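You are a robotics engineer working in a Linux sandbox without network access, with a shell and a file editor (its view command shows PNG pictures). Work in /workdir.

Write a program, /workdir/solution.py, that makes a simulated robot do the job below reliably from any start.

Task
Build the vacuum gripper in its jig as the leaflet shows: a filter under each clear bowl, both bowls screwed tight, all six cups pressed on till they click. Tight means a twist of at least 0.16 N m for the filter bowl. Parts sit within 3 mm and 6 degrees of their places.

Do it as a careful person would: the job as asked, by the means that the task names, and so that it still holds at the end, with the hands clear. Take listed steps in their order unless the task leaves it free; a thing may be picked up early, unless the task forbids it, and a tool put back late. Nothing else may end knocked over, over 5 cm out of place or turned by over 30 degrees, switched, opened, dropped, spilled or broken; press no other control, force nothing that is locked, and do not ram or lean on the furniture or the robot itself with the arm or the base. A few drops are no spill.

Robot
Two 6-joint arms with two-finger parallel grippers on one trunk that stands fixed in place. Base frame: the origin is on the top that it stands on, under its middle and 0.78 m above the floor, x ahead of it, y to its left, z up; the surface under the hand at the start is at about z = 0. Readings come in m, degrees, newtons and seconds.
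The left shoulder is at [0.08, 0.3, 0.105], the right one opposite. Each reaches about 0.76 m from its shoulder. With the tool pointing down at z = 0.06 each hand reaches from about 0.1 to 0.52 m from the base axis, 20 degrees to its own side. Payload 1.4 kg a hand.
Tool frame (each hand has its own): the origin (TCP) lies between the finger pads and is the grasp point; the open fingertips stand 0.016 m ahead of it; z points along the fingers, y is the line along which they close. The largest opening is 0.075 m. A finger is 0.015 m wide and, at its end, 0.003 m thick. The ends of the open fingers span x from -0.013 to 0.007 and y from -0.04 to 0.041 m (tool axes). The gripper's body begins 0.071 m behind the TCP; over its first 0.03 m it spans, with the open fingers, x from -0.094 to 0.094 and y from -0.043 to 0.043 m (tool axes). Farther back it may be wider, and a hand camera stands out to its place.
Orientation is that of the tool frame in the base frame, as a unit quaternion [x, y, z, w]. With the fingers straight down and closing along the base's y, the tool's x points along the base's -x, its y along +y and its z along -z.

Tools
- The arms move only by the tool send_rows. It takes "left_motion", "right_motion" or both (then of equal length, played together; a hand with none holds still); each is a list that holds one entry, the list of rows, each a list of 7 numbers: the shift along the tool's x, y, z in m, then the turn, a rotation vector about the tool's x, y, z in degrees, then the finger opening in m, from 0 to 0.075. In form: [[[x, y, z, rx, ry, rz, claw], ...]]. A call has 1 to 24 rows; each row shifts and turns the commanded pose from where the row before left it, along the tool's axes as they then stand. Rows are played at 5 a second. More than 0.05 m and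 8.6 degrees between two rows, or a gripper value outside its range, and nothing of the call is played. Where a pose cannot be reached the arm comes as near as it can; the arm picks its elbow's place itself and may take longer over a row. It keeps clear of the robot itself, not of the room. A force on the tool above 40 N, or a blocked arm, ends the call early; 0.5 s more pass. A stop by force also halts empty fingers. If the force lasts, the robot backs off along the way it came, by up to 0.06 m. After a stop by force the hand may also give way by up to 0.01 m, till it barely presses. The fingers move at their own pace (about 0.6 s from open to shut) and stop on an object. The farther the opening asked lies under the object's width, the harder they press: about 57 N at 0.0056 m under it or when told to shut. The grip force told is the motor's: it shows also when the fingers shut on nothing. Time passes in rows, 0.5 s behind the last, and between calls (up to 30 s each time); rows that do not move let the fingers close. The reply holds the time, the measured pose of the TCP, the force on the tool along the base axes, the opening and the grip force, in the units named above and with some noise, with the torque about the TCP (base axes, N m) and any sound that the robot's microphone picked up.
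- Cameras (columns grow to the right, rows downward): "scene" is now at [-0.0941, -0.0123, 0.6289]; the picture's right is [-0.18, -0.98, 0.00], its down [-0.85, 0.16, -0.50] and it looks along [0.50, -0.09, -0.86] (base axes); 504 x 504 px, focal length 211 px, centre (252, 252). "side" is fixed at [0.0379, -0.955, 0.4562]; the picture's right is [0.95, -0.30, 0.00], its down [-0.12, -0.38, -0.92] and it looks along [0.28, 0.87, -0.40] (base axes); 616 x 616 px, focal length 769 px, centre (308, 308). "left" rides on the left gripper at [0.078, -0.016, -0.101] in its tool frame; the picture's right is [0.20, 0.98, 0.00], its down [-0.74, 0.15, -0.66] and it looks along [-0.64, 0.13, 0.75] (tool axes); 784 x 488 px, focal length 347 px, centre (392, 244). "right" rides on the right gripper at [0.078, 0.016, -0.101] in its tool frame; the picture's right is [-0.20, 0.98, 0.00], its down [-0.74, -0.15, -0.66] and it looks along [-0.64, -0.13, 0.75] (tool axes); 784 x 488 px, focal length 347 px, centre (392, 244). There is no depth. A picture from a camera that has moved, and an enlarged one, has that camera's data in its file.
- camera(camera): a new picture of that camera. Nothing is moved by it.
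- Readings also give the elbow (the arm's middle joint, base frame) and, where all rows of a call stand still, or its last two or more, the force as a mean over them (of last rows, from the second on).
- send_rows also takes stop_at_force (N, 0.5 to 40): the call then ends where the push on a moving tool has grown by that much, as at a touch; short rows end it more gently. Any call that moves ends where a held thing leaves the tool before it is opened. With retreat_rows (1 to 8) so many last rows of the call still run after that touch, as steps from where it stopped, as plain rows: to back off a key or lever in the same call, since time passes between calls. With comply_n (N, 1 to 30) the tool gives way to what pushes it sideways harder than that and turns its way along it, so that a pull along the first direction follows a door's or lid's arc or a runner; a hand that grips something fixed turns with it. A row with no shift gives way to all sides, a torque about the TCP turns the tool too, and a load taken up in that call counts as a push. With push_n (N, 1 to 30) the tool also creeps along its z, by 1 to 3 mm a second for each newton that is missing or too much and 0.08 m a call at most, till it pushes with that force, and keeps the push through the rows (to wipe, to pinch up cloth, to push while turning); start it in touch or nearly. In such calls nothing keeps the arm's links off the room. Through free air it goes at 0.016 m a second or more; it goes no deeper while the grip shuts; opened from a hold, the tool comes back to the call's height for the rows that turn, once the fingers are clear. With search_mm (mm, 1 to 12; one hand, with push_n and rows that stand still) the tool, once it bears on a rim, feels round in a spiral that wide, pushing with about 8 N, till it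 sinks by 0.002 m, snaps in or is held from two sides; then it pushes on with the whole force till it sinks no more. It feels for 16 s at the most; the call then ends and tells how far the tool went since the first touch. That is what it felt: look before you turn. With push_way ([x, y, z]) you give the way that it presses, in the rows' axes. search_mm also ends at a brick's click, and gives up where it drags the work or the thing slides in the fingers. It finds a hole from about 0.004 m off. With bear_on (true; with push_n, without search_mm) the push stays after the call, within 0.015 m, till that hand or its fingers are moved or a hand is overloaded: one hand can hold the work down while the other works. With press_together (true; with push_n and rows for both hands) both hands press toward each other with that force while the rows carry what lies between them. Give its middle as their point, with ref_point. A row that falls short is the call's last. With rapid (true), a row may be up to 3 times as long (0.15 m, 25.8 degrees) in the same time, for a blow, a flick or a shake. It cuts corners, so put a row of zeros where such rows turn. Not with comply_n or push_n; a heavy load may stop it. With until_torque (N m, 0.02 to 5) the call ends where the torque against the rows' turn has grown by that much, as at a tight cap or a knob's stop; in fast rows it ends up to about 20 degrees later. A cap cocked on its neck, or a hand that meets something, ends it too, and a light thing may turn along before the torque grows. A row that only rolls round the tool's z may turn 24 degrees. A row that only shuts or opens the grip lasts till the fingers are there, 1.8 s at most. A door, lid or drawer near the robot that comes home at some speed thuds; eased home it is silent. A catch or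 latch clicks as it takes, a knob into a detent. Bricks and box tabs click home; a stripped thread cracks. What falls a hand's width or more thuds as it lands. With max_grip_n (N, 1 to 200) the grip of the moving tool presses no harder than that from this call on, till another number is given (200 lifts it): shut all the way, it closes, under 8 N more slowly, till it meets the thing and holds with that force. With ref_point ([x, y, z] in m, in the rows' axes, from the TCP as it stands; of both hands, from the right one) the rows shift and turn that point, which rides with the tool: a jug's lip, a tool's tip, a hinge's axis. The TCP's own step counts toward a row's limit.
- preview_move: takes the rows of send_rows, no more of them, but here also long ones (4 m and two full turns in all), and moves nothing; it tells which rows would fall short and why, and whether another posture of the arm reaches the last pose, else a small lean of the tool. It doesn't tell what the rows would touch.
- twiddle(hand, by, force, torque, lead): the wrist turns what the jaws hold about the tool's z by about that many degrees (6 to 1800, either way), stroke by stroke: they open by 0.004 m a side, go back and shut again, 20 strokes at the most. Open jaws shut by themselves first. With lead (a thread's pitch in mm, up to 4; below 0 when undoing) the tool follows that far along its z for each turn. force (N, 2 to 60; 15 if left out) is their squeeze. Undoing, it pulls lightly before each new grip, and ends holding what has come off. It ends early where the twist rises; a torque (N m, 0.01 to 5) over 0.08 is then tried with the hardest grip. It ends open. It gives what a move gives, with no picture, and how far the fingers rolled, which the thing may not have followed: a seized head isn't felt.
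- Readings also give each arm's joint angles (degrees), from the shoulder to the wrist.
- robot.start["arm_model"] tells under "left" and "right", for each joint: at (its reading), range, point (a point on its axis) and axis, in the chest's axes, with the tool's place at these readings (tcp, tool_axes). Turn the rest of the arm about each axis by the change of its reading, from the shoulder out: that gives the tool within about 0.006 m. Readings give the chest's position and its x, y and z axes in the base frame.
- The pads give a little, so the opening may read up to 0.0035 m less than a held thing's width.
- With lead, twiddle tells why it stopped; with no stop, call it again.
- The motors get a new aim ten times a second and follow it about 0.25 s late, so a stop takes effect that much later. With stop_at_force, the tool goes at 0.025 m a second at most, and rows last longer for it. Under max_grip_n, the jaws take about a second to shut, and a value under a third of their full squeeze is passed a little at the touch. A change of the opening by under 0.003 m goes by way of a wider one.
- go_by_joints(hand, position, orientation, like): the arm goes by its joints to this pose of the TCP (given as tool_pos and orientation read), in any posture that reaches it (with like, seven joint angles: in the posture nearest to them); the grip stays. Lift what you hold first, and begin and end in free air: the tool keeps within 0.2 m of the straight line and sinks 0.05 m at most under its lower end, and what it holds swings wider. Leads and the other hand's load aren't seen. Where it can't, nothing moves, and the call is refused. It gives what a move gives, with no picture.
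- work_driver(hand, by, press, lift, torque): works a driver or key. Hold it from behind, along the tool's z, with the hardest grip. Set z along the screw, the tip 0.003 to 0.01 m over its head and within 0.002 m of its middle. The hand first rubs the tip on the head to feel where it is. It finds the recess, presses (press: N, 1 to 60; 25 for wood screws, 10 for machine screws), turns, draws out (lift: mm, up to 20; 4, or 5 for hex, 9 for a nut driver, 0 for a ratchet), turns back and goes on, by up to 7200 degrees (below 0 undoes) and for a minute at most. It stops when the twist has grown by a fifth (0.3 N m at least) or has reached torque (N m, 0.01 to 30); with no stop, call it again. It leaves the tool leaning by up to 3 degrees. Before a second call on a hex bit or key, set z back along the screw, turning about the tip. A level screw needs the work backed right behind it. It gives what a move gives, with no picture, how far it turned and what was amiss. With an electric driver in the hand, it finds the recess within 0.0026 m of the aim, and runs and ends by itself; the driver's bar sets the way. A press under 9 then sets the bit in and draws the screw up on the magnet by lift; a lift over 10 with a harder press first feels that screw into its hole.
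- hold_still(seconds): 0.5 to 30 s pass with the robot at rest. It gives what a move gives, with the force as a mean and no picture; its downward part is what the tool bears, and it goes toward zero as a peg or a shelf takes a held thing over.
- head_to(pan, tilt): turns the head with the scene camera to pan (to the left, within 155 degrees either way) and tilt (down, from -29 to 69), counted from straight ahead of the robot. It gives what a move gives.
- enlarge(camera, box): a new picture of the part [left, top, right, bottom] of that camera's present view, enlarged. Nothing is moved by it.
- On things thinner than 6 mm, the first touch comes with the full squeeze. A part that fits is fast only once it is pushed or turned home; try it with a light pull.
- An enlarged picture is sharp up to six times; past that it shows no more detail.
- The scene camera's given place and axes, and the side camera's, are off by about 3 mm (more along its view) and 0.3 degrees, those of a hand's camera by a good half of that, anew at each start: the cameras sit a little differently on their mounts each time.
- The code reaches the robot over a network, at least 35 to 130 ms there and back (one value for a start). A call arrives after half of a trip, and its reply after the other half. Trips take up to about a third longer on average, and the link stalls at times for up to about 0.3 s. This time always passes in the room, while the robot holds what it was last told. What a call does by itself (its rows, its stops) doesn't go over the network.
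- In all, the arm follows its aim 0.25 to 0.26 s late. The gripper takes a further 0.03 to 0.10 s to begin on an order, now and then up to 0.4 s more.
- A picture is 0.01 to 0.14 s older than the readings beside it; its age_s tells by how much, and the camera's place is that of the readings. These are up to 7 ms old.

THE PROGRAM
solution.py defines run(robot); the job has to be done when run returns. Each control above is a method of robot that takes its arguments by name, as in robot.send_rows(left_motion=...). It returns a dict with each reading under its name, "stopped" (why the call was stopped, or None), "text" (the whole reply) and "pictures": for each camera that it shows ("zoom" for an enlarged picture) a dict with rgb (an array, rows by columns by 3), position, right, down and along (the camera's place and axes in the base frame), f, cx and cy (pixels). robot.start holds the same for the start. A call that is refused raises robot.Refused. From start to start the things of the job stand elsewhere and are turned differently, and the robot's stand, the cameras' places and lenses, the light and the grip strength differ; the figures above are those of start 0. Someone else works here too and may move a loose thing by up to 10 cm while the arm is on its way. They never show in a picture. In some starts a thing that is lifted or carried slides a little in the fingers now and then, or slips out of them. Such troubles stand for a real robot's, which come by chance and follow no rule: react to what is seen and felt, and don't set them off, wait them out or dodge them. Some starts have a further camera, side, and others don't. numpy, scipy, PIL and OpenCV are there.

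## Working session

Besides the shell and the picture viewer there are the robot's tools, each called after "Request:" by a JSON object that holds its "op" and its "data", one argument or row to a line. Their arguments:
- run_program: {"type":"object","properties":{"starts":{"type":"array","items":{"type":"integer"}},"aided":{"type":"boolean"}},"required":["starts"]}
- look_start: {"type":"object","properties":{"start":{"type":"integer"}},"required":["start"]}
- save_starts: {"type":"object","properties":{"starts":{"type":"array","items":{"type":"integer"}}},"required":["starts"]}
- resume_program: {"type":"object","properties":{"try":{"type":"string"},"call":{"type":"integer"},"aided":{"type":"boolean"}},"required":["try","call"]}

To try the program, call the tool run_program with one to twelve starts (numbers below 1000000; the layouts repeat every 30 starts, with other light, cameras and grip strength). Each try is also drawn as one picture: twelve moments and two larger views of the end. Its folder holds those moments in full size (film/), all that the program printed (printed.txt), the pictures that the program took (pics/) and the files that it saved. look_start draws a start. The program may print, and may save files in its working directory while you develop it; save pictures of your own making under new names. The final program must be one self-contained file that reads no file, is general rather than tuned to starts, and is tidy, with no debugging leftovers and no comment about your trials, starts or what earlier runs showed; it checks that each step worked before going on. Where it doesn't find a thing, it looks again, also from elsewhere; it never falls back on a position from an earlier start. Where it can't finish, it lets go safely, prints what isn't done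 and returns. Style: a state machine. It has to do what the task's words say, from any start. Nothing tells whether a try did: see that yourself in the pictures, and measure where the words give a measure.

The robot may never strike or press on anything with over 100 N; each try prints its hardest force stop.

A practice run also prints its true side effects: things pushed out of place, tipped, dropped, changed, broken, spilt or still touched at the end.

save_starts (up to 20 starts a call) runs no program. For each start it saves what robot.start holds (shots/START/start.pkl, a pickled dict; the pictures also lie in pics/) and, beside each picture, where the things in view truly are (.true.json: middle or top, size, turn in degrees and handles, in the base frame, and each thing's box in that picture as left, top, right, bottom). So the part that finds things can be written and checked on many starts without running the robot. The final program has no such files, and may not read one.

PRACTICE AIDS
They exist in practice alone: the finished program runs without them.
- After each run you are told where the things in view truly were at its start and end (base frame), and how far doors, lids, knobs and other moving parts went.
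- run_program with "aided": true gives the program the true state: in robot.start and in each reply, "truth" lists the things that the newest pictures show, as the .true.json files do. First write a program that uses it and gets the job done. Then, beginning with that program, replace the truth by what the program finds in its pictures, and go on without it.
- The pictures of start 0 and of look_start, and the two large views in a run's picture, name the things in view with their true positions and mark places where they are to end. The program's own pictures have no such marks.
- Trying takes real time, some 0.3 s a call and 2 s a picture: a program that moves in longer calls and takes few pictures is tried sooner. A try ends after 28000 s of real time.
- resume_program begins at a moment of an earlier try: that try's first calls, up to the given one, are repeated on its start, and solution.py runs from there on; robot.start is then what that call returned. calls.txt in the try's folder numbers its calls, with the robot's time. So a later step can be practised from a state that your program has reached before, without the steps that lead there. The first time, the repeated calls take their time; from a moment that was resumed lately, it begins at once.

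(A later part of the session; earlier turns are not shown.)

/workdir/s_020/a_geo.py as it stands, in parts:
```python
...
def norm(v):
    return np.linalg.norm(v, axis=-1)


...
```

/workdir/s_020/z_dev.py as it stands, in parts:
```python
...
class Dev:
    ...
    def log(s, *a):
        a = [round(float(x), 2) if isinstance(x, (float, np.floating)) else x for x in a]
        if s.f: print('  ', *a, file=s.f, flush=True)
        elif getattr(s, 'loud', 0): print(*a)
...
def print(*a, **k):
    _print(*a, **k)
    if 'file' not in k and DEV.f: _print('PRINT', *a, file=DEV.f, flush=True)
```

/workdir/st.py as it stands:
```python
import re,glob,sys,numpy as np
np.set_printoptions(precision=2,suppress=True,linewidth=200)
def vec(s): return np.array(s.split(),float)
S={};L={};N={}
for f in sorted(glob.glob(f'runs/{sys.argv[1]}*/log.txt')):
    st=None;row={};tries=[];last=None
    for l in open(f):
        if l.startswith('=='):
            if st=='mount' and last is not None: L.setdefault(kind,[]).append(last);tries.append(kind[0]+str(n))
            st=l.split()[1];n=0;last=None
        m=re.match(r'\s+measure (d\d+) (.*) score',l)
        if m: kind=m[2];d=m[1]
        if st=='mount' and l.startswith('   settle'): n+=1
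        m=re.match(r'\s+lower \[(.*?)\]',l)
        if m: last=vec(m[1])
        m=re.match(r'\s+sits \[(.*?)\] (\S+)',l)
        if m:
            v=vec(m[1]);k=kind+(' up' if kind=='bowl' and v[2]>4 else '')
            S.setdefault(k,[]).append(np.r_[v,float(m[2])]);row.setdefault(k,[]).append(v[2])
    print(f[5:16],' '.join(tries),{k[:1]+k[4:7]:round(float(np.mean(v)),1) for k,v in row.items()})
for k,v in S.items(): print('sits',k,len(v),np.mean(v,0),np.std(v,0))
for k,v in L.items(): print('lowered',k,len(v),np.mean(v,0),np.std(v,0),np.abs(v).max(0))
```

Request:
{"op": "run_program", "data": {
  "starts": [71,72,73,74,75,76,77,78,79,80,81,82]
}}

```text
start 71: the program ran to its end; ended at 768 s after 504 calls; force stops 0; side effects: none; picture: runs/020_start71/film.png
truly, at the start (base frame, m): filter middle [0.375, -0.213, 0.023], turned 118.0 degrees; filter middle [0.366, -0.412, 0.023], turned -51.0 degrees; filter bowl middle [0.238, 0.046, 0.031], turned -49.0 degrees; filter bowl middle [0.384, -0.356, 0.031], turned 146.0 degrees; large bellows cup middle [0.325, 0.175, 0.026], turned -90.0 degrees; small bellows cup middle [0.256, 0.158, 0.026], turned 104.0 degrees; large bellows cup middle [0.325, 0.095, 0.026], turned -90.0 degrees; large bellows cup middle [0.191, 0.127, 0.026], turned 80.0 degrees; small bellows cup middle [0.191, -0.383, 0.026], turned -132.0 degrees; large bellows cup middle [0.369, -0.256, 0.026], turned 1.0 degrees; letter m middle [0.511, -0.238, 0.03], turned -98.0 degrees; gripper manifold middle [0.274, -0.17, 0.046], turned -90.0 degrees; gripper kit board middle [0.265, -0.17, 0.016], turned -90.0 degrees; letter r middle [0.591, -0.454, 0.072], turned -101.0 degrees; gripper leaflet middle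 [0.5, 0.035, 0.133], turned -90.0 degrees; letter a middle [0.59, -0.514, 0.072], turned -11.0 degrees
truly, at the end (base frame, m): filter middle [0.264, -0.224, 0.063], turned 118.0 degrees; filter middle [0.264, -0.116, 0.063], turned -6.0 degrees; filter bowl middle [0.264, -0.116, 0.061], turned -93.0 degrees; filter bowl middle [0.264, -0.224, 0.061], turned 167.0 degrees; large bellows cup middle [0.228, -0.278, 0.09], turned -163.0 degrees; small bellows cup middle [0.228, -0.17, 0.09], turned 74.0 degrees; large bellows cup middle [0.228, -0.062, 0.09], turned -90.0 degrees; large bellows cup middle [0.3, -0.062, 0.09], turned -8.0 degrees; small bellows cup middle [0.3, -0.17, 0.09], turned -41.0 degrees; large bellows cup middle [0.3, -0.278, 0.09], turned 48.0 degrees
fetch: the large cup is not where it was seen
The gripper is built.

start 72: the program ran to its end; ended at 732 s after 487 calls; force stops 0; side effects: none; picture: runs/020_start72/film.png
truly, at the start (base frame, m): filter middle [0.376, 0.008, 0.023], turned 10.0 degrees; filter middle [0.292, -0.426, 0.023], turned -22.0 degrees; filter bowl middle [0.206, -0.083, 0.031], turned -96.0 degrees; filter bowl middle [0.41, -0.455, 0.031], turned 25.0 degrees; large bellows cup middle [0.375, 0.175, 0.026], turned -90.0 degrees; small bellows cup middle [0.244, 0.148, 0.026], turned 60.0 degrees; large bellows cup middle [0.375, 0.095, 0.026], turned -90.0 degrees; large bellows cup middle [0.301, 0.134, 0.026], turned -119.0 degrees; small bellows cup middle [0.365, -0.341, 0.026], turned -21.0 degrees; large bellows cup middle [0.247, -0.499, 0.026], turned 163.0 degrees; gripper manifold middle [0.324, -0.17, 0.046], turned -90.0 degrees; gripper kit board middle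 [0.315, -0.17, 0.016], turned -90.0 degrees; letter m middle [0.561, -0.238, 0.03], turned -98.0 degrees; letter r middle [0.641, -0.454, 0.072], turned -101.0 degrees; gripper leaflet middle [0.55, 0.035, 0.133], turned -90.0 degrees; letter a middle [0.64, -0.514, 0.072], turned -11.0 degrees
truly, at the end (base frame, m): filter middle [0.315, -0.116, 0.063], turned -19.0 degrees; filter middle [0.314, -0.223, 0.063], turned 7.0 degrees; filter bowl middle [0.315, -0.116, 0.061], turned -81.0 degrees; filter bowl middle [0.315, -0.224, 0.061], turned 88.0 degrees; large bellows cup middle [0.351, -0.062, 0.09], turned -103.0 degrees; small bellows cup middle [0.279, -0.169, 0.09], turned 17.0 degrees; large bellows cup middle [0.35, -0.278, 0.09], turned -120.0 degrees; large bellows cup middle [0.279, -0.061, 0.09], turned -148.0 degrees; small bellows cup middle [0.351, -0.17, 0.09], turned 69.0 degrees; large bellows cup middle [0.278, -0.277, 0.09], turned -137.0 degrees
The gripper is built.

start 73: the program ran to its end; ended at 1013 s after 625 calls; force stops 0; side effects: none; picture: runs/020_start73/film.png
truly, at the start (base frame, m): filter middle [0.352, 0.094, 0.023], turned -175.0 degrees; filter middle [0.471, -0.281, 0.014], turned 116.0 degrees; filter bowl middle [0.202, -0.006, 0.031], turned 83.0 degrees; filter bowl middle [0.426, -0.129, 0.031], turned 113.0 degrees; large bellows cup middle [0.375, 0.275, 0.026], turned -90.0 degrees; small bellows cup middle [0.295, 0.195, 0.026], turned -90.0 degrees; large bellows cup middle [0.375, 0.195, 0.026], turned -90.0 degrees; large bellows cup middle [0.253, 0.246, 0.026], turned -64.0 degrees; small bellows cup middle [0.303, -0.442, 0.026], turned 77.0 degrees; large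 bellows cup middle [0.383, -0.251, 0.026], turned -23.0 degrees; gripper leaflet middle [0.55, 0.135, 0.133], turned -90.0 degrees; letter m middle [0.561, -0.138, 0.03], turned -98.0 degrees; gripper manifold middle [0.324, -0.07, 0.046], turned -90.0 degrees; letter r middle [0.641, -0.354, 0.072], turned -101.0 degrees; gripper kit board middle [0.315, -0.07, 0.016], turned -90.0 degrees; letter a middle [0.64, -0.414, 0.072], turned -11.0 degrees
truly, at the end (base frame, m): filter middle [0.315, -0.017, 0.063], turned 125.0 degrees; filter middle [0.314, -0.124, 0.063], turned 143.0 degrees; filter bowl middle [0.314, -0.124, 0.061], turned 69.0 degrees; filter bowl middle [0.315, -0.016, 0.061], turned 128.0 degrees; large bellows cup middle [0.351, 0.037, 0.09], turned -135.0 degrees; small bellows cup middle [0.35, -0.071, 0.09], turned -102.0 degrees; large bellows cup middle [0.279, 0.038, 0.09], turned -106.0 degrees; large bellows cup middle [0.35, -0.179, 0.09], turned -94.0 degrees; small bellows cup middle [0.278, -0.07, 0.09], turned 138.0 degrees; large bellows cup middle [0.278, -0.178, 0.09], turned 22.0 degrees
fetch: the bowl is not where it was seen
The gripper is built.

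start 74: the program ran to its end; ended at 785 s after 526 calls; force stops 0; side effects: none; picture: runs/020_start74/film.png
truly, at the start (base frame, m): filter middle [0.365, 0.07, 0.023], turned -90.0 degrees; filter middle [0.332, -0.452, 0.023], turned 101.0 degrees; filter bowl middle [0.304, 0.227, 0.031], turned 73.0 degrees; filter bowl middle [0.416, -0.26, 0.031], turned 0.0 degrees; large bellows cup middle [0.375, 0.225, 0.026], turned -90.0 degrees; small bellows cup middle [0.295, 0.145, 0.026], turned -90.0 degrees; large bellows cup middle [0.375, 0.145, 0.026], turned -90.0 degrees; large bellows cup middle [0.241, 0.139, 0.026], turned 59.0 degrees; small bellows cup middle [0.311, -0.405, 0.026], turned 102.0 degrees; large bellows cup middle [0.43, -0.18, 0.026], turned 115.0 degrees; gripper manifold middle [0.324, -0.12, 0.046], turned -90.0 degrees; letter m middle [0.561, -0.188, 0.03], turned -98.0 degrees; gripper kit board middle [0.315, -0.12, 0.016], turned -90.0 degrees; gripper leaflet middle [0.55, 0.085, 0.133], turned -90.0 degrees; letter r middle [0.641, -0.404, 0.072], turned -101.0 degrees; letter a middle [0.64, -0.464, 0.072], turned -11.0 degrees
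truly, at the end (base frame, m): filter middle [0.315, -0.066, 0.063], turned -89.0 degrees; filter middle [0.314, -0.174, 0.063], turned 175.0 degrees; filter bowl middle [0.314, -0.065, 0.061], turned 43.0 degrees; filter bowl middle [0.314, -0.173, 0.061], turned 30.0 degrees; large bellows cup middle [0.35, -0.011, 0.09], turned -119.0 degrees; small bellows cup middle [0.35, -0.119, 0.09], turned -105.0 degrees; large bellows cup middle [0.278, -0.011, 0.09], turned -118.0 degrees; large bellows cup middle [0.278, -0.227, 0.09], turned 16.0 degrees; small bellows cup middle [0.278, -0.119, 0.09], turned 133.0 degrees; large bellows cup middle [0.35, -0.227, 0.09], turned 131.0 degrees
The gripper is built.

start 75: the program ran to its end; ended at 796 s after 519 calls; force stops 0; side effects: none; picture: runs/020_start75/film.png
truly, at the start (base frame, m): filter middle [0.363, 0.034, 0.023], turned -168.0 degrees; filter middle [0.259, -0.441, 0.023], turned 111.0 degrees; filter bowl middle [0.368, -0.084, 0.031], turned 97.0 degrees; filter bowl middle [0.391, -0.237, 0.031], turned -99.0 degrees; large bellows cup middle [0.325, 0.275, 0.026], turned -90.0 degrees; small bellows cup middle [0.227, 0.202, 0.026], turned -54.0 degrees; large bellows cup middle [0.325, 0.195, 0.026], turned -90.0 degrees; large bellows cup middle [0.268, 0.267, 0.026], turned 47.0 degrees; small bellows cup middle [0.416, -0.178, 0.011], turned -77.0 degrees; large bellows cup middle [0.388, -0.381, 0.026], turned 176.0 degrees; gripper leaflet middle [0.5, 0.135, 0.133], turned -90.0 degrees; letter r middle [0.591, -0.354, 0.072], turned -101.0 degrees; letter m middle [0.511, -0.138, 0.03], turned -98.0 degrees; letter a middle [0.59, -0.414, 0.072], turned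 -11.0 degrees; letter box middle [0.616, -0.433, 0.047], turned -102.0 degrees; gripper manifold middle [0.274, -0.07, 0.046], turned -90.0 degrees
truly, at the end (base frame, m): filter middle [0.265, -0.016, 0.063], turned 176.0 degrees; filter middle [0.264, -0.124, 0.063], turned 173.0 degrees; filter bowl middle [0.265, -0.124, 0.061], turned 110.0 degrees; filter bowl middle [0.264, -0.016, 0.061], turned -110.0 degrees; large bellows cup middle [0.228, 0.038, 0.09], turned -135.0 degrees; small bellows cup middle [0.228, -0.07, 0.09], turned -69.0 degrees; large bellows cup middle [0.301, -0.178, 0.09], turned -105.0 degrees; large bellows cup middle [0.3, 0.038, 0.09], turned 2.0 degrees; small bellows cup middle [0.3, -0.07, 0.09], turned 67.0 degrees; large bellows cup middle [0.229, -0.178, 0.09], turned -155.0 degrees
The gripper is built.

start 76: the program ran to its end; ended at 742 s after 513 calls; force stops 0; side effects: none; picture: runs/020_start76/film.png
truly, at the start (base frame, m): filter middle [0.418, -0.151, 0.023], turned 15.0 degrees; filter middle [0.443, -0.433, 0.023], turned -110.0 degrees; filter bowl middle [0.208, 0.083, 0.031], turned 167.0 degrees; filter bowl middle [0.302, -0.556, 0.031], turned 81.0 degrees; large bellows cup middle [0.375, 0.125, 0.026], turned -90.0 degrees; small bellows cup middle [0.262, 0.031, 0.026], turned -58.0 degrees; large bellows cup middle [0.375, 0.045, 0.026], turned -90.0 degrees; large bellows cup middle [0.304, 0.139, 0.026], turned 6.0 degrees; small bellows cup middle [0.298, -0.607, 0.026], turned 108.0 degrees; large bellows cup middle [0.443, -0.295, 0.026], turned -168.0 degrees; gripper manifold middle [0.324, -0.22, 0.046], turned -90.0 degrees; gripper kit board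 middle [0.315, -0.22, 0.016], turned -90.0 degrees; letter m middle [0.561, -0.288, 0.03], turned -98.0 degrees; gripper leaflet middle [0.55, -0.015, 0.133], turned -90.0 degrees; letter r middle [0.641, -0.504, 0.072], turned -101.0 degrees; capital letter s middle [0.692, -0.518, 0.072], turned -105.0 degrees
truly, at the end (base frame, m): filter middle [0.314, -0.166, 0.063], turned 29.0 degrees; filter middle [0.314, -0.274, 0.063], turned -95.0 degrees; filter bowl middle [0.314, -0.166, 0.061], turned 122.0 degrees; filter bowl middle [0.314, -0.274, 0.061], turned 171.0 degrees; large bellows cup middle [0.35, -0.112, 0.09], turned -164.0 degrees; small bellows cup middle [0.35, -0.22, 0.09], turned -103.0 degrees; large bellows cup middle [0.278, -0.112, 0.09], turned -105.0 degrees; large bellows cup middle [0.278, -0.328, 0.09], turned -54.0 degrees; small bellows cup middle [0.278, -0.22, 0.09], turned 169.0 degrees; large bellows cup middle [0.35, -0.328, 0.09], turned -138.0 degrees
The gripper is built.

start 77: the program ran to its end; ended at 738 s after 487 calls; force stops 0; side effects: none; picture: runs/020_start77/film.png
truly, at the start (base frame, m): filter middle [0.366, 0.045, 0.023], turned 117.0 degrees; filter middle [0.21, -0.423, 0.023], turned 26.0 degrees; filter bowl middle [0.174, 0.228, 0.031], turned -40.0 degrees; filter bowl middle [0.388, -0.403, 0.031], turned 83.0 degrees; large bellows cup middle [0.325, 0.275, 0.026], turned -90.0 degrees; small bellows cup middle [0.245, 0.195, 0.026], turned -90.0 degrees; large bellows cup middle [0.325, 0.195, 0.026], turned -90.0 degrees; large bellows cup middle [0.258, 0.262, 0.026], turned -124.0 degrees; small bellows cup middle [0.484, -0.209, 0.017], turned 50.0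 degrees; large bellows cup middle [0.41, -0.176, 0.017], turned 109.0 degrees; gripper leaflet middle [0.5, 0.135, 0.133], turned -90.0 degrees; letter r middle [0.591, -0.354, 0.072], turned -101.0 degrees; letter m middle [0.511, -0.138, 0.03], turned -98.0 degrees; letter a middle [0.59, -0.414, 0.072], turned -11.0 degrees; capital letter s middle [0.642, -0.368, 0.072], turned -105.0 degrees; letter box middle [0.616, -0.433, 0.047], turned -102.0 degrees
truly, at the end (base frame, m): filter middle [0.265, -0.015, 0.063], turned 102.0 degrees; filter middle [0.265, -0.124, 0.063], turned 147.0 degrees; filter bowl middle [0.265, -0.015, 0.061], turned -65.0 degrees; filter bowl middle [0.265, -0.123, 0.061], turned 161.0 degrees; large bellows cup middle [0.229, 0.039, 0.09], turned -149.0 degrees; small bellows cup middle [0.229, -0.069, 0.09], turned -105.0 degrees; large bellows cup middle [0.301, -0.177, 0.09], turned -105.0 degrees; large bellows cup middle [0.301, 0.039, 0.09], turned 176.0 degrees; small bellows cup middle [0.301, -0.069, 0.09], turned 95.0 degrees; large bellows cup middle [0.229, -0.177, 0.09], turned 50.0 degrees
The gripper is built.

start 78: the program ran to its end; ended at 737 s after 495 calls; force stops 0; side effects: none; picture: runs/020_start78/film.png
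truly, at the start (base frame, m): filter middle [0.419, -0.006, 0.023], turned 167.0 degrees; filter middle [0.46, -0.222, 0.014], turned -53.0 degrees; filter bowl middle [0.314, 0.036, 0.031], turned 22.0 degrees; filter bowl middle [0.486, -0.274, 0.022], turned -66.0 degrees; large bellows cup middle [0.375, 0.175, 0.026], turned -90.0 degrees; small bellows cup middle [0.25, 0.109, 0.026], turned 178.0 degrees; large bellows cup middle [0.375, 0.095, 0.026], turned -90.0 degrees; large bellows cup middle [0.259, 0.167, 0.026], turned -164.0 degrees; small bellows cup middle [0.411, -0.531, 0.026], turned -46.0 degrees; large bellows cup middle [0.329, -0.519, 0.026], turned 112.0 degrees; gripper manifold middle [0.324, -0.17, 0.046], turned -90.0 degrees; gripper kit board middle [0.315, -0.17, 0.016], turned -90.0 degrees; letter m middle [0.561, -0.238, 0.03], turned -98.0 degrees; letter r middle [0.641, -0.454, 0.072], turned -101.0 degrees; gripper leaflet middle [0.55, 0.035, 0.133], turned -90.0 degrees; letter a middle [0.64, -0.514, 0.072], turned -11.0 degrees
truly, at the end (base frame, m): filter middle [0.315, -0.116, 0.063], turned 138.0 degrees; filter middle [0.315, -0.224, 0.063], turned -39.0 degrees; filter bowl middle [0.314, -0.224, 0.061], turned -8.0 degrees; filter bowl middle [0.314, -0.116, 0.061], turned -5.0 degrees; large bellows cup middle [0.35, -0.062, 0.09], turned -121.0 degrees; small bellows cup middle [0.35, -0.17, 0.09], turned 132.0 degrees; large bellows cup middle [0.278, -0.062, 0.09], turned -119.0 degrees; large bellows cup middle [0.35, -0.278, 0.09], turned 151.0 degrees; small bellows cup middle [0.278, -0.17, 0.09], turned 0.0 degrees; large bellows cup middle [0.278, -0.278, 0.09], turned 157.0 degrees
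The gripper is built.

start 79: the program ran to its end; ended at 814 s after 539 calls; force stops 0; side effects: none; picture: runs/020_start79/film.png
truly, at the start (base frame, m): filter middle [0.426, -0.068, 0.023], turned 90.0 degrees; filter middle [0.397, -0.384, 0.023], turned -82.0 degrees; filter bowl middle [0.229, 0.111, 0.031], turned -126.0 degrees; filter bowl middle [0.479, -0.284, 0.022], turned 158.0 degrees; large bellows cup middle [0.375, 0.175, 0.026], turned -90.0 degrees; small bellows cup middle [0.322, 0.126, 0.026], turned 38.0 degrees; large bellows cup middle [0.375, 0.095, 0.026], turned -90.0 degrees; large bellows cup middle [0.295, 0.175, 0.026], turned -90.0 degrees; small bellows cup middle [0.466, -0.443, 0.011], turned 87.0 degrees; large bellows cup middle [0.389, -0.492, 0.026], turned 25.0 degrees; gripper manifold middle [0.324, -0.17, 0.046], turned -90.0 degrees; gripper kit board middle [0.315, -0.17, 0.016], turned -90.0 degrees; letter m middle [0.561, -0.238, 0.03], turned -98.0 degrees; letter r middle [0.641, -0.454, 0.072], turned -101.0 degrees; gripper leaflet middle [0.55, 0.035, 0.133], turned -90.0 degrees; letter a middle [0.64, -0.514, 0.072], turned -11.0 degrees
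truly, at the end (base frame, m): filter middle [0.314, -0.116, 0.063], turned 90.0 degrees; filter middle [0.314, -0.224, 0.063], turned -36.0 degrees; filter bowl middle [0.314, -0.224, 0.061], turned -169.0 degrees; filter bowl middle [0.314, -0.116, 0.061], turned -156.0 degrees; large bellows cup middle [0.35, -0.062, 0.09], turned -120.0 degrees; small bellows cup middle [0.278, -0.17, 0.09], turned 23.0 degrees; large bellows cup middle [0.278, -0.062, 0.09], turned -119.0 degrees; large bellows cup middle [0.35, -0.278, 0.09], turned -119.0 degrees; small bellows cup middle [0.35, -0.17, 0.09], turned 87.0 degrees; large bellows cup middle [0.278, -0.278, 0.09], turned 70.0 degrees
fetch: the filter is not where it was seen
The gripper is built.

start 80: the program ran to its end; ended at 760 s after 502 calls; force stops 0; side effects: none; picture: runs/020_start80/film.png
truly, at the start (base frame, m): filter middle [0.424, 0.009, 0.023], turned 21.0 degrees; filter middle [0.39, -0.564, 0.023], turned 58.0 degrees; filter bowl middle [0.205, -0.066, 0.031], turned -156.0 degrees; filter bowl middle [0.336, -0.51, 0.031], turned -101.0 degrees; large bellows cup middle [0.375, 0.175, 0.026], turned -90.0 degrees; small bellows cup middle [0.276, 0.097, 0.026], turned -11.0 degrees; large bellows cup middle [0.375, 0.095, 0.026], turned -90.0 degrees; large bellows cup middle [0.264, 0.177, 0.026], turned 70.0 degrees; small bellows cup middle [0.274, -0.426, 0.026], turned 135.0 degrees; large bellows cup middle [0.491, -0.235, 0.017], turned 6.0 degrees; gripper leaflet middle [0.55, 0.035, 0.133], turned -90.0 degrees; gripper manifold middle [0.324, -0.17, 0.046], turned -90.0 degrees; gripper kit board middle [0.315, -0.17, 0.016], turned -90.0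 degrees; letter a middle [0.64, -0.514, 0.072], turned -11.0 degrees; letter r middle [0.641, -0.454, 0.072], turned -101.0 degrees; letter m middle [0.561, -0.238, 0.03], turned -98.0 degrees
truly, at the end (base frame, m): filter middle [0.314, -0.116, 0.063], turned 35.0 degrees; filter middle [0.315, -0.223, 0.063], turned 119.0 degrees; filter bowl middle [0.315, -0.116, 0.061], turned -126.0 degrees; filter bowl middle [0.315, -0.224, 0.061], turned -26.0 degrees; large bellows cup middle [0.351, -0.062, 0.09], turned -120.0 degrees; small bellows cup middle [0.351, -0.17, 0.09], turned -40.0 degrees; large bellows cup middle [0.279, -0.278, 0.09], turned -149.0 degrees; large bellows cup middle [0.279, -0.062, 0.09], turned 26.0 degrees; small bellows cup middle [0.279, -0.17, 0.09], turned -150.0 degrees; large bellows cup middle [0.351, -0.278, 0.09], turned 7.0 degrees
The gripper is built.

start 81: the program ran to its end; ended at 776 s after 509 calls; force stops 0; side effects: none; picture: runs/020_start81/film.png
truly, at the start (base frame, m): filter middle [0.474, -0.245, 0.009], turned 90.0 degrees; filter middle [0.265, -0.456, 0.023], turned -74.0 degrees; filter bowl middle [0.215, -0.105, 0.031], turned -146.0 degrees; filter bowl middle [0.389, -0.393, 0.031], turned 169.0 degrees; large bellows cup middle [0.375, 0.225, 0.026], turned -90.0 degrees; small bellows cup middle [0.262, 0.23, 0.026], turned -16.0 degrees; large bellows cup middle [0.375, 0.145, 0.026], turned -90.0 degrees; large bellows cup middle [0.242, 0.171, 0.026], turned -31.0 degrees; small bellows cup middle [0.282, -0.507, 0.026], turned 45.0 degrees; large bellows cup middle [0.474, -0.192, 0.017], turned -14.0 degrees; gripper manifold middle [0.324, -0.12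, 0.046], turned -90.0 degrees; letter m middle [0.561, -0.188, 0.03], turned -98.0 degrees; gripper kit board middle [0.315, -0.12, 0.016], turned -90.0 degrees; gripper leaflet middle [0.55, 0.085, 0.133], turned -90.0 degrees; letter a middle [0.64, -0.464, 0.072], turned -11.0 degrees; letter box middle [0.666, -0.483, 0.047], turned -102.0 degrees
truly, at the end (base frame, m): filter middle [0.315, -0.066, 0.063], turned 126.0 degrees; filter middle [0.314, -0.173, 0.063], turned 15.0 degrees; filter bowl middle [0.314, -0.066, 0.061], turned -131.0 degrees; filter bowl middle [0.314, -0.174, 0.061], turned -131.0 degrees; large bellows cup middle [0.35, -0.012, 0.09], turned -120.0 degrees; small bellows cup middle [0.35, -0.12, 0.09], turned -46.0 degrees; large bellows cup middle [0.278, -0.012, 0.09], turned -120.0 degrees; large bellows cup middle [0.278, -0.228, 0.09], turned -75.0 degrees; small bellows cup middle [0.278, -0.12, 0.09], turned 119.0 degrees; large bellows cup middle [0.35, -0.228, 0.09], turned 1.0 degrees
The gripper is built.

start 82: the program ran to its end; ended at 730 s after 479 calls; force stops 0; side effects: none; picture: runs/020_start82/film.png
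truly, at the start (base frame, m): filter middle [0.363, -0.075, 0.023], turned -74.0 degrees; filter middle [0.307, -0.485, 0.023], turned 115.0 degrees; filter bowl middle [0.165, -0.18, 0.031], turned -50.0 degrees; filter bowl middle [0.337, -0.558, 0.031], turned 61.0 degrees; large bellows cup middle [0.325, 0.175, 0.026], turned -90.0 degrees; small bellows cup middle [0.193, 0.141, 0.026], turned -25.0 degrees; large bellows cup middle [0.325, 0.095, 0.026], turned -90.0 degrees; large bellows cup middle [0.241, 0.084, 0.026], turned -109.0 degrees; small bellows cup middle [0.366, -0.471, 0.026], turned 162.0 degrees; large bellows cup middle [0.441, -0.42, 0.017], turned 34.0 degrees; gripper leaflet middle [0.5, 0.035, 0.133], turned -90.0 degrees; gripper manifold middle [0.274, -0.17, 0.046], turned -90.0 degrees; gripper kit board middle [0.265, -0.17, 0.016], turned -90.0 degrees; letter a middle [0.59, -0.514, 0.072], turned -11.0 degrees; letter r middle [0.591, -0.454, 0.072], turned -101.0 degrees; letter w middle [0.609, -0.584, 0.072], turned -101.0 degrees
truly, at the end (base frame, m): filter middle [0.265, -0.224, 0.063], turned -73.0 degrees; filter middle [0.264, -0.116, 0.063], turned -152.0 degrees; filter bowl middle [0.264, -0.224, 0.061], turned -42.0 degrees; filter bowl middle [0.264, -0.116, 0.061], turned 135.0 degrees; large bellows cup middle [0.228, -0.278, 0.09], turned -164.0 degrees; small bellows cup middle [0.3, -0.17, 0.09], turned -70.0 degrees; large bellows cup middle [0.3, -0.062, 0.09], turned -165.0 degrees; large bellows cup middle [0.3, -0.278, 0.09], turned -138.0 degrees; small bellows cup middle [0.228, -0.17, 0.09], turned -108.0 degrees; large bellows cup middle [0.228, -0.062, 0.09], turned 79.0 degrees
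The gripper is built.
```

```bash
cd /workdir
cp -r s s_020; python st.py 020; cat > chk.py <<'EOF'
import re,glob,sys
for f in sorted(glob.glob(f'runs/{sys.argv[1]}*/log.txt')):
    L=open(f).read().split('\n');tq=[];T=[];snaps=0;other=set();press=0;minclear=99
    for l in L:
        m=re.match(r'\s+turn (\S+) (\S+) \[.*\] (\S+) (\S+)',l)
        if m: T.append((float(m[2]),float(m[3]),m[4]))
        if l.startswith('== check_bowl'):
            idle=sorted(t[1] for t in T if t[0]>2);tq.append('left %.2f idle %.2f end %.2f wind %s'%(T[-1][0],idle[len(idle)//2] if idle else -1,T[-1][1],T[-1][2]));T=[]
        if '!!' in l:
            if 'snap' in l: snaps+=1
            elif 'heard' in l or 'stopped' in l: other.add(l[l.index('[') if '[' in l else 0:][:70])
        if l.startswith('== press'): press+=1
        m=re.match(r'\s+travel \d+ (\S+) (\S+)',l)
        if m: minclear=min(minclear,int(m[1]))
    print(f[9:-8],'snaps',snaps,'press',press,'clear',minclear,' | '.join(tq),other or '')
EOF
python chk.py 020
```

```text
020_start71 f1 f1 b1 b1 s1 s1 l1 l1 l1 l1 {'fer': -0.4, 'b up': 6.4, 'b': 0.5, 'sl c': -0.2, 'le c': -0.1}
020_start72 f1 f1 b1 b1 s1 s1 l1 l1 l1 l1 {'fer': -0.0, 'b up': 6.5, 'b': 0.2, 'sl c': 0.2, 'le c': 0.4}
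020_start73 f1 f1 b1 b1 s1 s1 l1 l1 l1 l1 {'fer': -0.0, 'b up': 6.3, 'b': 0.5, 'sl c': -0.2, 'le c': 0.3}
020_start74 f1 f1 b1 b1 s1 s1 l1 l1 l1 l1 {'fer': 0.3, 'b up': 6.8, 'b': 0.8, 'sl c': -0.1, 'le c': 0.1}
020_start75 f1 f1 b1 b1 s1 s1 l1 l1 l1 l1 {'fer': -0.0, 'b up': 6.3, 'b': 0.2, 'sl c': 0.1, 'le c': 0.6}
020_start76 f1 f1 b1 b1 s1 s1 l1 l4 l1 l1 {'fer': -0.2, 'b up': 6.6, 'b': 0.3, 'sl c': 1.0, 'le c': 0.2}
020_start77 f1 f1 b1 b1 s1 s1 l1 l1 l1 l1 {'fer': -0.1, 'b up': 6.6, 'b': 0.2, 'sl c': -0.8, 'le c': 0.4}
020_start78 f1 f1 b1 b1 s1 s1 l1 l1 l1 l1 {'fer': 0.2, 'b up': 6.2, 'b': 0.2, 'sl c': 0.4, 'le c': 0.4}
020_start79 f1 f1 b1 b1 s1 s1 l1 l1 l1 l1 {'fer': 0.5, 'b up': 6.8, 'b': 0.5, 'sl c': 0.4, 'le c': 0.6}
020_start80 f1 f1 b1 b1 s1 s1 l1 l1 l1 l1 {'fer': -0.0, 'b up': 6.2, 'b': 0.1, 'sl c': 0.0, 'le c': 0.3}
020_start81 f1 f1 b1 b1 s1 s1 l1 l1 l1 l1 {'fer': 0.2, 'b up': 6.4, 'b': 0.6, 'sl c': 0.0, 'le c': 0.5}
020_start82 f1 f1 b1 b1 s1 s1 l1 l1 l1 l1 {'fer': 0.1, 'b up': 6.3, 'b': 0.5, 'sl c': -0.0, 'le c': 0.2}
sits filter 24 [0.33 0.08 0.03 0.49] [0.72 0.63 0.4  0.22]
sits bowl up 48 [0.03 0.02 6.44 0.64] [0.3  0.46 0.41 0.54]
sits bowl 24 [-0.02 -0.14  0.37  0.4 ] [0.14 0.29 0.33 0.17]
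sits small cup 24 [0.34 0.11 0.07 0.66] [0.53 0.52 0.53 0.43]
sits large cup 48 [0.16 0.09 0.32 0.45] [0.41 0.47 0.29 0.23]
lowered filter 24 [ 0.33  0.09 -0.78] [0.4  0.49 0.39] [1.05 1.31 1.46]
lowered bowl 24 [0.26 0.28 5.5 ] [0.5  0.63 0.45] [1.47 1.32 6.74]
lowered small cup 24 [ 0.39  0.16 -0.1 ] [0.34 0.42 0.27] [1.36 1.18 0.82]
lowered large cup 48 [ 0.16  0.02 -0.16] [0.43 0.51 0.56] [1.69 1.38 2.09]
start71 snaps 6 press 0 clear 3 left -0.04 idle 0.06 end 0.66 wind 3.42 | left -0.00 idle 0.04 end 0.32 wind 1.88 
start72 snaps 6 press 0 clear 3 left -0.00 idle 0.07 end 0.38 wind 2.23 | left -0.07 idle 0.07 end 0.12 wind True {"['stopped in row 2 (right hand): the torque grew by the amount asked; "}
start73 snaps 6 press 0 clear 3 left -0.07 idle 0.02 end 0.78 wind 4.32 | left -0.09 idle 0.05 end 0.61 wind 3.87 
start74 snaps 6 press 0 clear 3 left -0.02 idle 0.05 end 0.45 wind 2.03 | left -0.04 idle 0.05 end 0.61 wind 3.91 
start75 snaps 6 press 0 clear 3 left -0.04 idle 0.04 end 0.36 wind 2.02 | left 0.04 idle 0.04 end 0.36 wind 1.7 
start76 snaps 6 press 0 clear 3 left -0.09 idle 0.05 end 0.58 wind 3.86 | left -0.07 idle 0.06 end 0.42 wind 2.66 
start77 snaps 6 press 0 clear 3 left 0.04 idle 0.06 end 0.35 wind 1.82 | left 0.04 idle 0.05 end 0.36 wind 2.19 
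start78 snaps 6 press 0 clear 3 left 0.02 idle 0.05 end 0.47 wind 2.57 | left -0.02 idle 0.06 end 0.49 wind 3.03 
start79 snaps 6 press 0 clear 3 left 0.04 idle 0.05 end 0.33 wind 1.66 | left -0.00 idle 0.06 end 0.60 wind 3.13 
start80 snaps 6 press 0 clear 3 left -0.00 idle 0.06 end 0.54 wind 2.89 | left -0.00 idle 0.07 end 0.36 wind 1.85 
start81 snaps 6 press 0 clear 3 left -0.00 idle 0.06 end 0.35 wind 2.08 | left -0.07 idle 0.06 end 0.50 wind 2.55 
start82 snaps 6 press 0 clear 3 left -0.09 idle 0.06 end 0.47 wind 3.07 | left -0.00 idle 0.06 end 0.35 wind 1.99 
```

View /workdir/runs/020_start81/film.png

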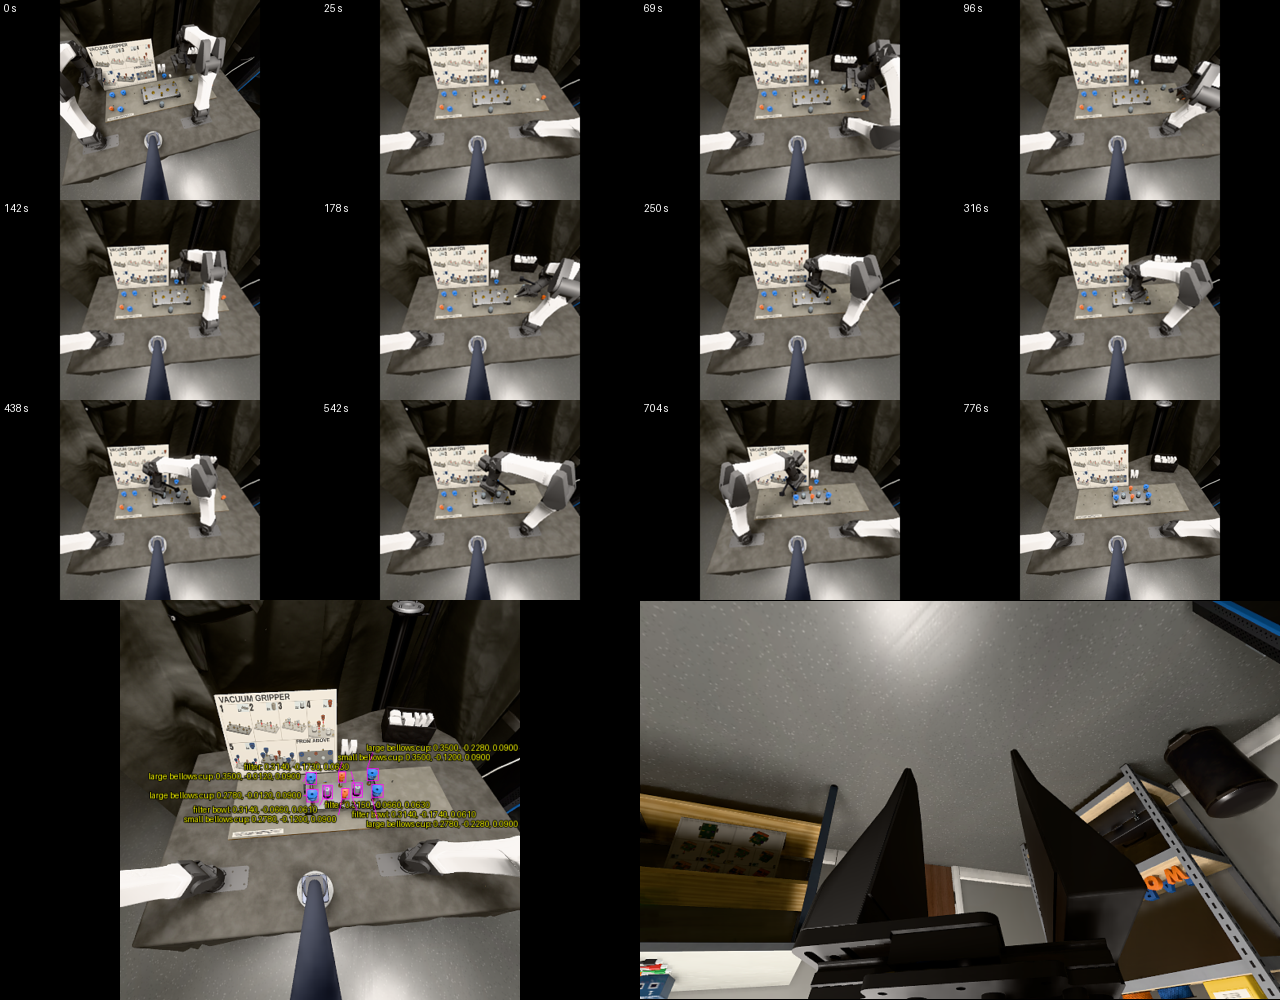

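```bash
cd /workdir && python - <<'EOF'
import re,glob,numpy as np
for f in sorted(glob.glob('runs/0[12][80]_*/log.txt')):
    out=[]
    for l in open(f):
        if l.startswith('=='): st=l.split()[1]
        m=re.match(r'\s+measure (d\d+) (.*) score (\S+) hits (\S+) moved \[(.*)\] axis (\S+)',l)
        if m and st in('mount','set_down'):
            v=np.array(m[5].split(),float)
            if np.linalg.norm(v)>4.5 or float(m[6])>4: out.append(f'{m[1]} {m[2][:2]} {v} {m[6]}')
    if out: print(f[5:16],out)
EOF
awk '/== mount/{c++} c==7' runs/020_start76/log.txt | grep -v "travel\|lag" | cut -c1-105 | head -48; grep "^==\|PRINT" runs/020_start73/log.txt | awk '{printf "%s %s %s; ", $2,substr($3,1,1),$4}' | cut -c1-1300
```

```text
018_start63 ['d016 fi [ 3.28  0.62 -1.51] 5.01', 'd020 fi [ 3.63  1.24 -2.71] 4.19']
020_start81 ['d022 fi [ 9.23  0.08 -0.03] 0.83']
020_start82 ['d027 bo [-1.24 -0.48 -1.4 ] 4.05']
== mount right t=579.8 real=931 cpu=27
   measure d048 large cup score 0.67 hits 0.84 moved [ 1.3   1.01 -0.25] axis 0.96
   sight d049 [-0.21  0.54 -0.01] [-0.07 -0.12  0.13] 180 0.58
   settle 2 [-0.13  0.42  0.35]
   lower [-0.96  0.08  8.77] [ 0.22 -0.05] [ 0.04  0.1   0.1  -0.05  0.81  0.55]
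   lower [-0.44  0.31  6.19] [ 0.1  -0.06] [-1.06  0.41  0.47 -0.3   0.53 -0.83]
   lower [0.01 0.56 4.56] [-0.06 -0.13] [-1.57  0.47  0.73 -0.42 -0.4  -1.03]
   lower [0.12 0.48 2.56] [ 0.08 -0.13] [-1.35  0.49  0.81 -0.48 -0.26 -1.12]
   lower [0.54 0.07 2.11] [ 0.08 -0.1 ] [-0.45  0.32  1.61 -1.96  0.42 -0.58]
   !! 592.8 None ['heard: snap']
   lower [ 0.15  0.79 -0.3 ] [-0.03 -0.32] [0.37 0.12 0.65 0.11 0.93 0.56]
== release right t=592.8 real=955 cpu=28
   measure d050 large cup score 0.91 hits 0.9 moved [-0.05  0.63  0.19] axis 0.38
   sits [0.04 0.7  0.19] 0.36
== choose right t=597.4 real=964 cpu=28
   chosen large cup right cost 6.21 grip 20 7.0 [304.64 137.34  26.  ] -> Seat [ 278.14 -326.82   72.99] 
== fetch right t=597.4 real=965 cpu=29
   measure d051 large cup score 0.82 hits 0.87 moved [-2.55  5.29  4.45] axis 1.08
   settle 1 [ 0.02  0.6  -1.94]
   settle 5 [ 0.18 -0.12 -0.03]
locate l t=0.0; survey l t=19.0; calibrate l t=19.0; choose r t=89.5; fetch r t=89.5; mount r t=104.6; release r t=122.6; choose r t=127.3; fetch r t=127.3; mount r t=141.0; release r t=162.3; choose r t=166.9; fetch r t=166.9; mount r t=179.7; release r t=198.8; choose r t=203.5; screw r t=203.5; check_bowl r t=341.1; choose r t=341.1; fetch r t=341.1; fetch: t bowl; recover r t=347.0; survey r t=352.2; choose l t=394.4; fetch r t=415.9; mount r t=432.7; release r t=452.1; choose r t=456.8; screw r t=456.8; check_bowl r t=740.4; choose r t=740.4; fetch r t=740.4; mount r t=758.8; release r t=778.5; choose r t=783.2; fetch r t=783.2; mount r t=797.6; release r t=816.2; choose r t=820.8; fetch r t=820.8; mount r t=836.4; release r t=851.2; choose r t=855.9; fetch l t=873.6; mount l t=886.9; release l t=903.7; choose l t=908.6; fetch l t=908.6; mount l t=922.8; release l t=941.1; choose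 l t=945.8; fetch r t=963.9; mount r t=978.5; release r t=997.8; choose r t=1002.5; inspect r t=1002.5; The g is; 
```

```bash
cd /workdir && python - <<'EOF'
import re,glob
for f in sorted(glob.glob('runs/020*/log.txt')):
    T=[]
    for l in open(f):
        m=re.match(r'\s+turn (\S+) (\S+) \[.*\] (\S+) (\S+)',l)
        if m: T.append((int(m[1]),float(m[2]),float(m[3])))
        if l.startswith('== check_bowl'): print(f[14:16],len(T),' '.join('%d:%.2f'%(-t[1]*180,t[2]) for t in T[-8:]));T=[]
EOF
```

```text
71 27 -30:0.06 -23:0.06 -14:0.19 -10:0.17 -3:0.34 0:0.33 3:0.32 7:0.66
71 25 -46:0.10 -37:0.08 -30:0.06 -23:0.04 -14:0.16 -7:0.22 -3:0.30 0:0.32
72 26 -37:0.08 -30:0.03 -23:0.14 -14:0.19 -10:0.21 -7:0.28 -3:0.29 0:0.38
72 27 -30:0.03 -23:0.07 -14:0.18 -7:0.16 0:0.32 3:0.29 7:0.27 12:0.12
73 28 -23:0.05 -14:0.15 -7:0.21 -3:0.28 0:0.28 3:0.30 7:0.29 12:0.78
73 29 -21:0.04 -12:0.17 -5:0.19 -1:0.19 0:0.16 7:0.28 12:0.27 16:0.61
74 26 -37:0.05 -30:0.00 -23:0.11 -14:0.15 -7:0.31 -3:0.31 0:0.28 3:0.45
74 28 -23:0.14 -14:0.19 -10:0.19 -7:0.23 -3:0.21 0:0.29 3:0.26 7:0.61
75 28 -23:0.04 -14:0.17 -10:0.20 -7:0.17 -3:0.30 0:0.27 3:0.24 7:0.36
75 25 -46:0.05 -37:0.07 -30:0.01 -23:0.19 -18:0.22 -14:0.27 -10:0.24 -7:0.36
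76 29 -14:0.14 -7:0.24 -3:0.23 0:0.20 3:0.25 7:0.31 12:0.30 16:0.58
76 27 -30:0.07 -23:0.09 -14:0.16 -7:0.18 0:0.27 3:0.25 7:0.30 12:0.42
77 24 -54:0.06 -46:0.04 -37:0.03 -30:0.09 -23:0.17 -14:0.21 -10:0.25 -7:0.35
77 24 -54:0.08 -46:0.08 -37:0.03 -30:0.05 -23:0.11 -14:0.22 -10:0.26 -7:0.36
78 25 -46:0.01 -37:0.10 -30:0.11 -23:0.17 -14:0.26 -10:0.19 -7:0.28 -3:0.47
78 27 -30:0.08 -23:0.15 -14:0.21 -10:0.21 -7:0.22 -3:0.27 0:0.26 3:0.49
79 24 -54:0.07 -46:0.09 -37:0.10 -30:0.14 -23:0.13 -14:0.25 -10:0.30 -7:0.33
79 26 -37:0.10 -30:0.04 -23:0.17 -14:0.19 -10:0.29 -7:0.31 -3:0.29 0:0.60
80 26 -37:0.03 -30:0.12 -23:0.15 -14:0.24 -10:0.28 -7:0.28 -3:0.29 0:0.54
80 26 -37:0.02 -30:0.05 -23:0.19 -18:0.16 -10:0.22 -7:0.28 -3:0.29 0:0.36
81 26 -37:0.06 -30:0.08 -23:0.15 -14:0.20 -10:0.30 -7:0.29 -3:0.25 0:0.35
81 28 -23:0.06 -14:0.19 -10:0.17 -3:0.31 0:0.26 3:0.24 7:0.31 12:0.50
82 29 -14:0.03 -7:0.22 -3:0.16 0:0.23 3:0.27 7:0.22 12:0.26 16:0.47
82 25 -46:0.07 -37:0.05 -30:0.02 -23:0.07 -14:0.17 -7:0.30 -3:0.33 0:0.35
```

```bash
cd /workdir && awk '/== mount/{c++} c==8' runs/020_start76/log.txt | grep -v "travel\|lag" | cut -c1-75 | head -44; awk '/== fetch/{c++} c>=2&&c<=3' runs/020_start81/log.txt | grep -v "lag\|sight d" | cut -c1-130 | head -32;  grep "chosen" runs/020_start81/log.txt | head -3
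```

```text
== mount right t=614.5 real=982 cpu=30
   measure d052 large cup score 0.67 hits 0.75 moved [ 3.08  0.15 -0.32] ax
   sight d053 [ 0.74  0.69 -0.89] [ 0.14 -0.02 -0.06] 159 0.58
   settle 3 [0.28 0.19 0.93]
   lower [ 0.12  0.68 11.04] [-0.27  0.12] [-1.02 -0.29  0.93 -1.25 -0.3  -
   lower [-0.01 -0.15  8.57] [0.06 0.08] [-0.51  0.7   0.69 -0.81 -0.29 -0.
   lower [-0.88  0.22  7.62] [0.18 0.02] [ 0.43 -0.17  1.34 -2.55  0.33  0.
   lower [-0.82  0.36  7.45] [0.14 0.05] [ 0.15  0.3   1.87 -4.24  0.43  0.
   lower [-0.75  0.36  7.38] [0.15 0.05] [-0.37  0.69  2.82 -4.86  0.41 -0.
   lower [-0.67  0.33  7.27] [-0.3   0.13] [-0.59  1.7   2.78 -2.83  0.33 -
   measure d054 large cup score 0.58 hits 0.74 moved [-0.01 -0.01 -0.02] ax
   sight d055 [ 0.39  0.82 -0.49] [ 0.16 -0.11 -0.01] 127 0.53
   settle 2 [ 0.08 -0.23  1.11]
   lower [-1.18 -0.17  8.98] [0.11 0.13] [ 0.03 -0.16  0.17 -0.73  0.25 -0.
   lower [-0.48  0.57  7.37] [0.08 0.11] [-0.29  0.99  0.76 -1.3   0.25  0.
   lower [-0.4   0.48  7.39] [0.07 0.12] [-1.23  0.98  1.58 -2.85 -0.25 -0.
   lower [-0.26  0.15  7.26] [-0.    0.11] [-1.    1.27  2.32 -3.07 -0.23 -
   lower [-0.18  0.16  7.19] [-0.    0.12] [-0.84  1.53  3.04 -3.12  0.22 -
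   measure d056 large cup score 0.65 hits 0.76 moved [-0.23  0.02  0.25] ax
   sight d057 [ 0.37  0.1  -0.37] [ 0.15 -0.03 -0.08] 127 0.54
   settle 3 [-0.21  0.56 -0.16]
   lower [-1.06 -0.09  9.92] [0.2  0.02] [ 2.43  0.23  0.52 -1.81  1.16  1.
   lower [-1.11  0.14  7.76] [0.2  0.04] [ 2.25  0.28  0.71 -2.18  1.28  1.
   lower [-1.   -0.21  7.65] [0.06 0.04] [ 2.73  0.61  1.5  -3.8   1.3   1.
   lower [-0.88  0.32  7.56] [-0.08  0.04] [ 2.36  1.44  2.07 -4.06  1.47  
   lower [-0.61  0.28  7.41] [-0.07  0.13] [ 1.48  1.82  2.68 -3.51  1.1   
   measure d058 large cup score 0.63 hits 0.78 moved [-0.    0.02  0.03] ax
   sight d059 [ 0.16 -0.09 -0.26] [ 0.11 -0.02 -0.12] 134 0.55
   settle 2 [0.22 0.5  1.08]
   lower [ 0.24  0.07 10.53] [-0.02  0.03] [ 1.88 -0.8   1.31 -1.51  0.71  
   lower [-0.57  0.22  7.9 ] [-0.02  0.02] [ 1.61 -0.33  0.48 -0.77  0.86  
   lower [-0.69 -0.04  5.82] [0.08 0.04] [ 1.7   0.79  0.65 -1.17  0.87  0.
   lower [-0.14 -0.22  3.81] [-0.06  0.02] [ 2.16  0.75  0.62 -0.68  1.06  
   lower [ 0.16 -0.26  1.6 ] [-0.04  0.  ] [ 2.62  0.56  0.67 -0.4   1.3   
   lower [ 0.14 -0.45 -0.7 ] [-0.04  0.02] [ 3.22  0.42  0.63 -0.31  1.48  
   lower [ 0.51 -0.44 -1.18] [-0.07  0.03] [ 3.6   0.26  1.57 -1.76  1.67  
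   lower [ 0.7  -0.44 -1.13] [-0.11  0.03] [ 3.85 -0.2   2.19 -2.58  1.77  
   !! 662.3 None ['heard: snap']
   lower [ 0.86 -0.66 -2.09] [-0.44  0.1 ] [ 4.18  0.57  2.07 -0.64  1.73  
== release right t=662.3 real=1061 cpu=33
   measure d060 large cup score 0.92 hits 0.88 moved [ 0.17 -0.29 -0.1 ] ax
   sits [ 0.29 -0.43 -0.1 ] 0.68
== choose right t=666.8 real=1069 cpu=33
   chosen large cup right cost 6.5 grip 30 7.0 [375.66 122.95  26.  ] -> Se
== fetch right t=128.1 real=206 cpu=15
   travel 10 19 47
   measure d019 filter score 0.91 hits 0.95 moved [ 0.71 -0.88  2.01] axis 0.33
   settle 2 [ 1.68 -0.05  2.49]
   settle 1 [ 0.75  0.44 -0.11]
== set_down right t=145.8 real=226 cpu=16
   travel 10 26 32
   measure d020 filter score 0.73 hits 0.91 moved [ 0.03 -2.22 -1.71] axis 0.27
   settle 1 [1.26 0.25 0.56]
   lower [-0.3  -0.26  8.99] [ -0.02 -57.3 ] [ 1.69  0.76  0.52 -0.83  0.91  1.37]
   lower [-1.53  0.77  6.11] [ -0.01 -57.3 ] [ 0.44  0.94  0.03 -0.65  1.    0.48]
   lower [0.29 0.32 4.43] [ -0.03 -57.3 ] [-0.8   0.94  0.13 -0.71  0.93 -0.85]
   lower [-0.86  0.23  1.5 ] [ -0.1 -57.3] [-0.74  0.84  0.13 -0.15  0.87 -1.11]
   lower [-0.52 -0.07 -0.67] [ -0.13 -57.3 ] [-0.18  1.22 -0.01 -0.19  0.85 -1.15]
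   lower [-0.46  0.56 -0.73] [  0.03 -57.3 ] [-0.34  1.25  1.36 -3.14  0.74 -1.14]
   lower [-0.42 -0.16 -0.77] [  0.16 -57.3 ] [ 0.08  1.71  1.83 -4.03  1.25  0.11]
   lower [-0.27 -0.09 -0.91] [  0.05 -57.3 ] [ 0.9   1.94  2.43 -4.89  1.82  1.22]
== choose right t=165.2 real=252 cpu=17
   chosen filter right cost 13.92 grip 60 11.5 [ 284.74 -300.09   18.1 ] -> Seat [315.23 -67.24  48.65] [0. 0. 1.]
== fetch right t=165.2 real=252 cpu=17
   travel 2 29 29
   measure d021 filter score 0.73 hits 0.73 moved [-0.07  3.44 10.63] axis 1.18
   settle 1 [ 0.36 -0.5   0.19]
   settle 2 [ 0.76 -0.48  0.8 ]
== mount right t=177.2 real=264 cpu=17
   travel 28 8 21
   measure d022 filter score 0.64 hits 0.71 moved [ 9.23  0.08 -0.03] axis 0.83
   settle 1 [-0.34  0.08  0.49]
   lower [-0.1  -0.18 13.6 ] [-0.07 -0.24] [ 1.52  1.26  0.53 -0.57  1.73  1.57]
   lower [ 0.3  -0.22 13.47] [-0.26 -0.13] [ 0.77  1.5   0.88 -1.65  0.21  1.24]
   lower [ 1.08 -0.49 12.72] [-0.52  0.01] [-0.8   1.48  1.48 -0.07 -5.81  0.44]
   lower [ 1.04 -0.71 12.56] [-0.3  -0.08] [ 0.09  1.4  -0.47  1.06 -3.48  1.9 ]
   chosen filter right cost 6.75 grip 10 7.0 [ 263.93 -454.97   23.  ] -> Seat [ 314.96 -175.24   48.65] [0. 0. 1.]
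   chosen filter right cost 33.2 grip 100 11.5 [ 472.18 -245.62    9.1 ] -> Part [ 285.  -286.    18.1] [-0. -1.  0.]
   chosen filter right cost 13.92 grip 60 11.5 [ 284.74 -300.09   18.1 ] -> Seat [315.23 -67.24  48.65] [0. 0. 1.]
```

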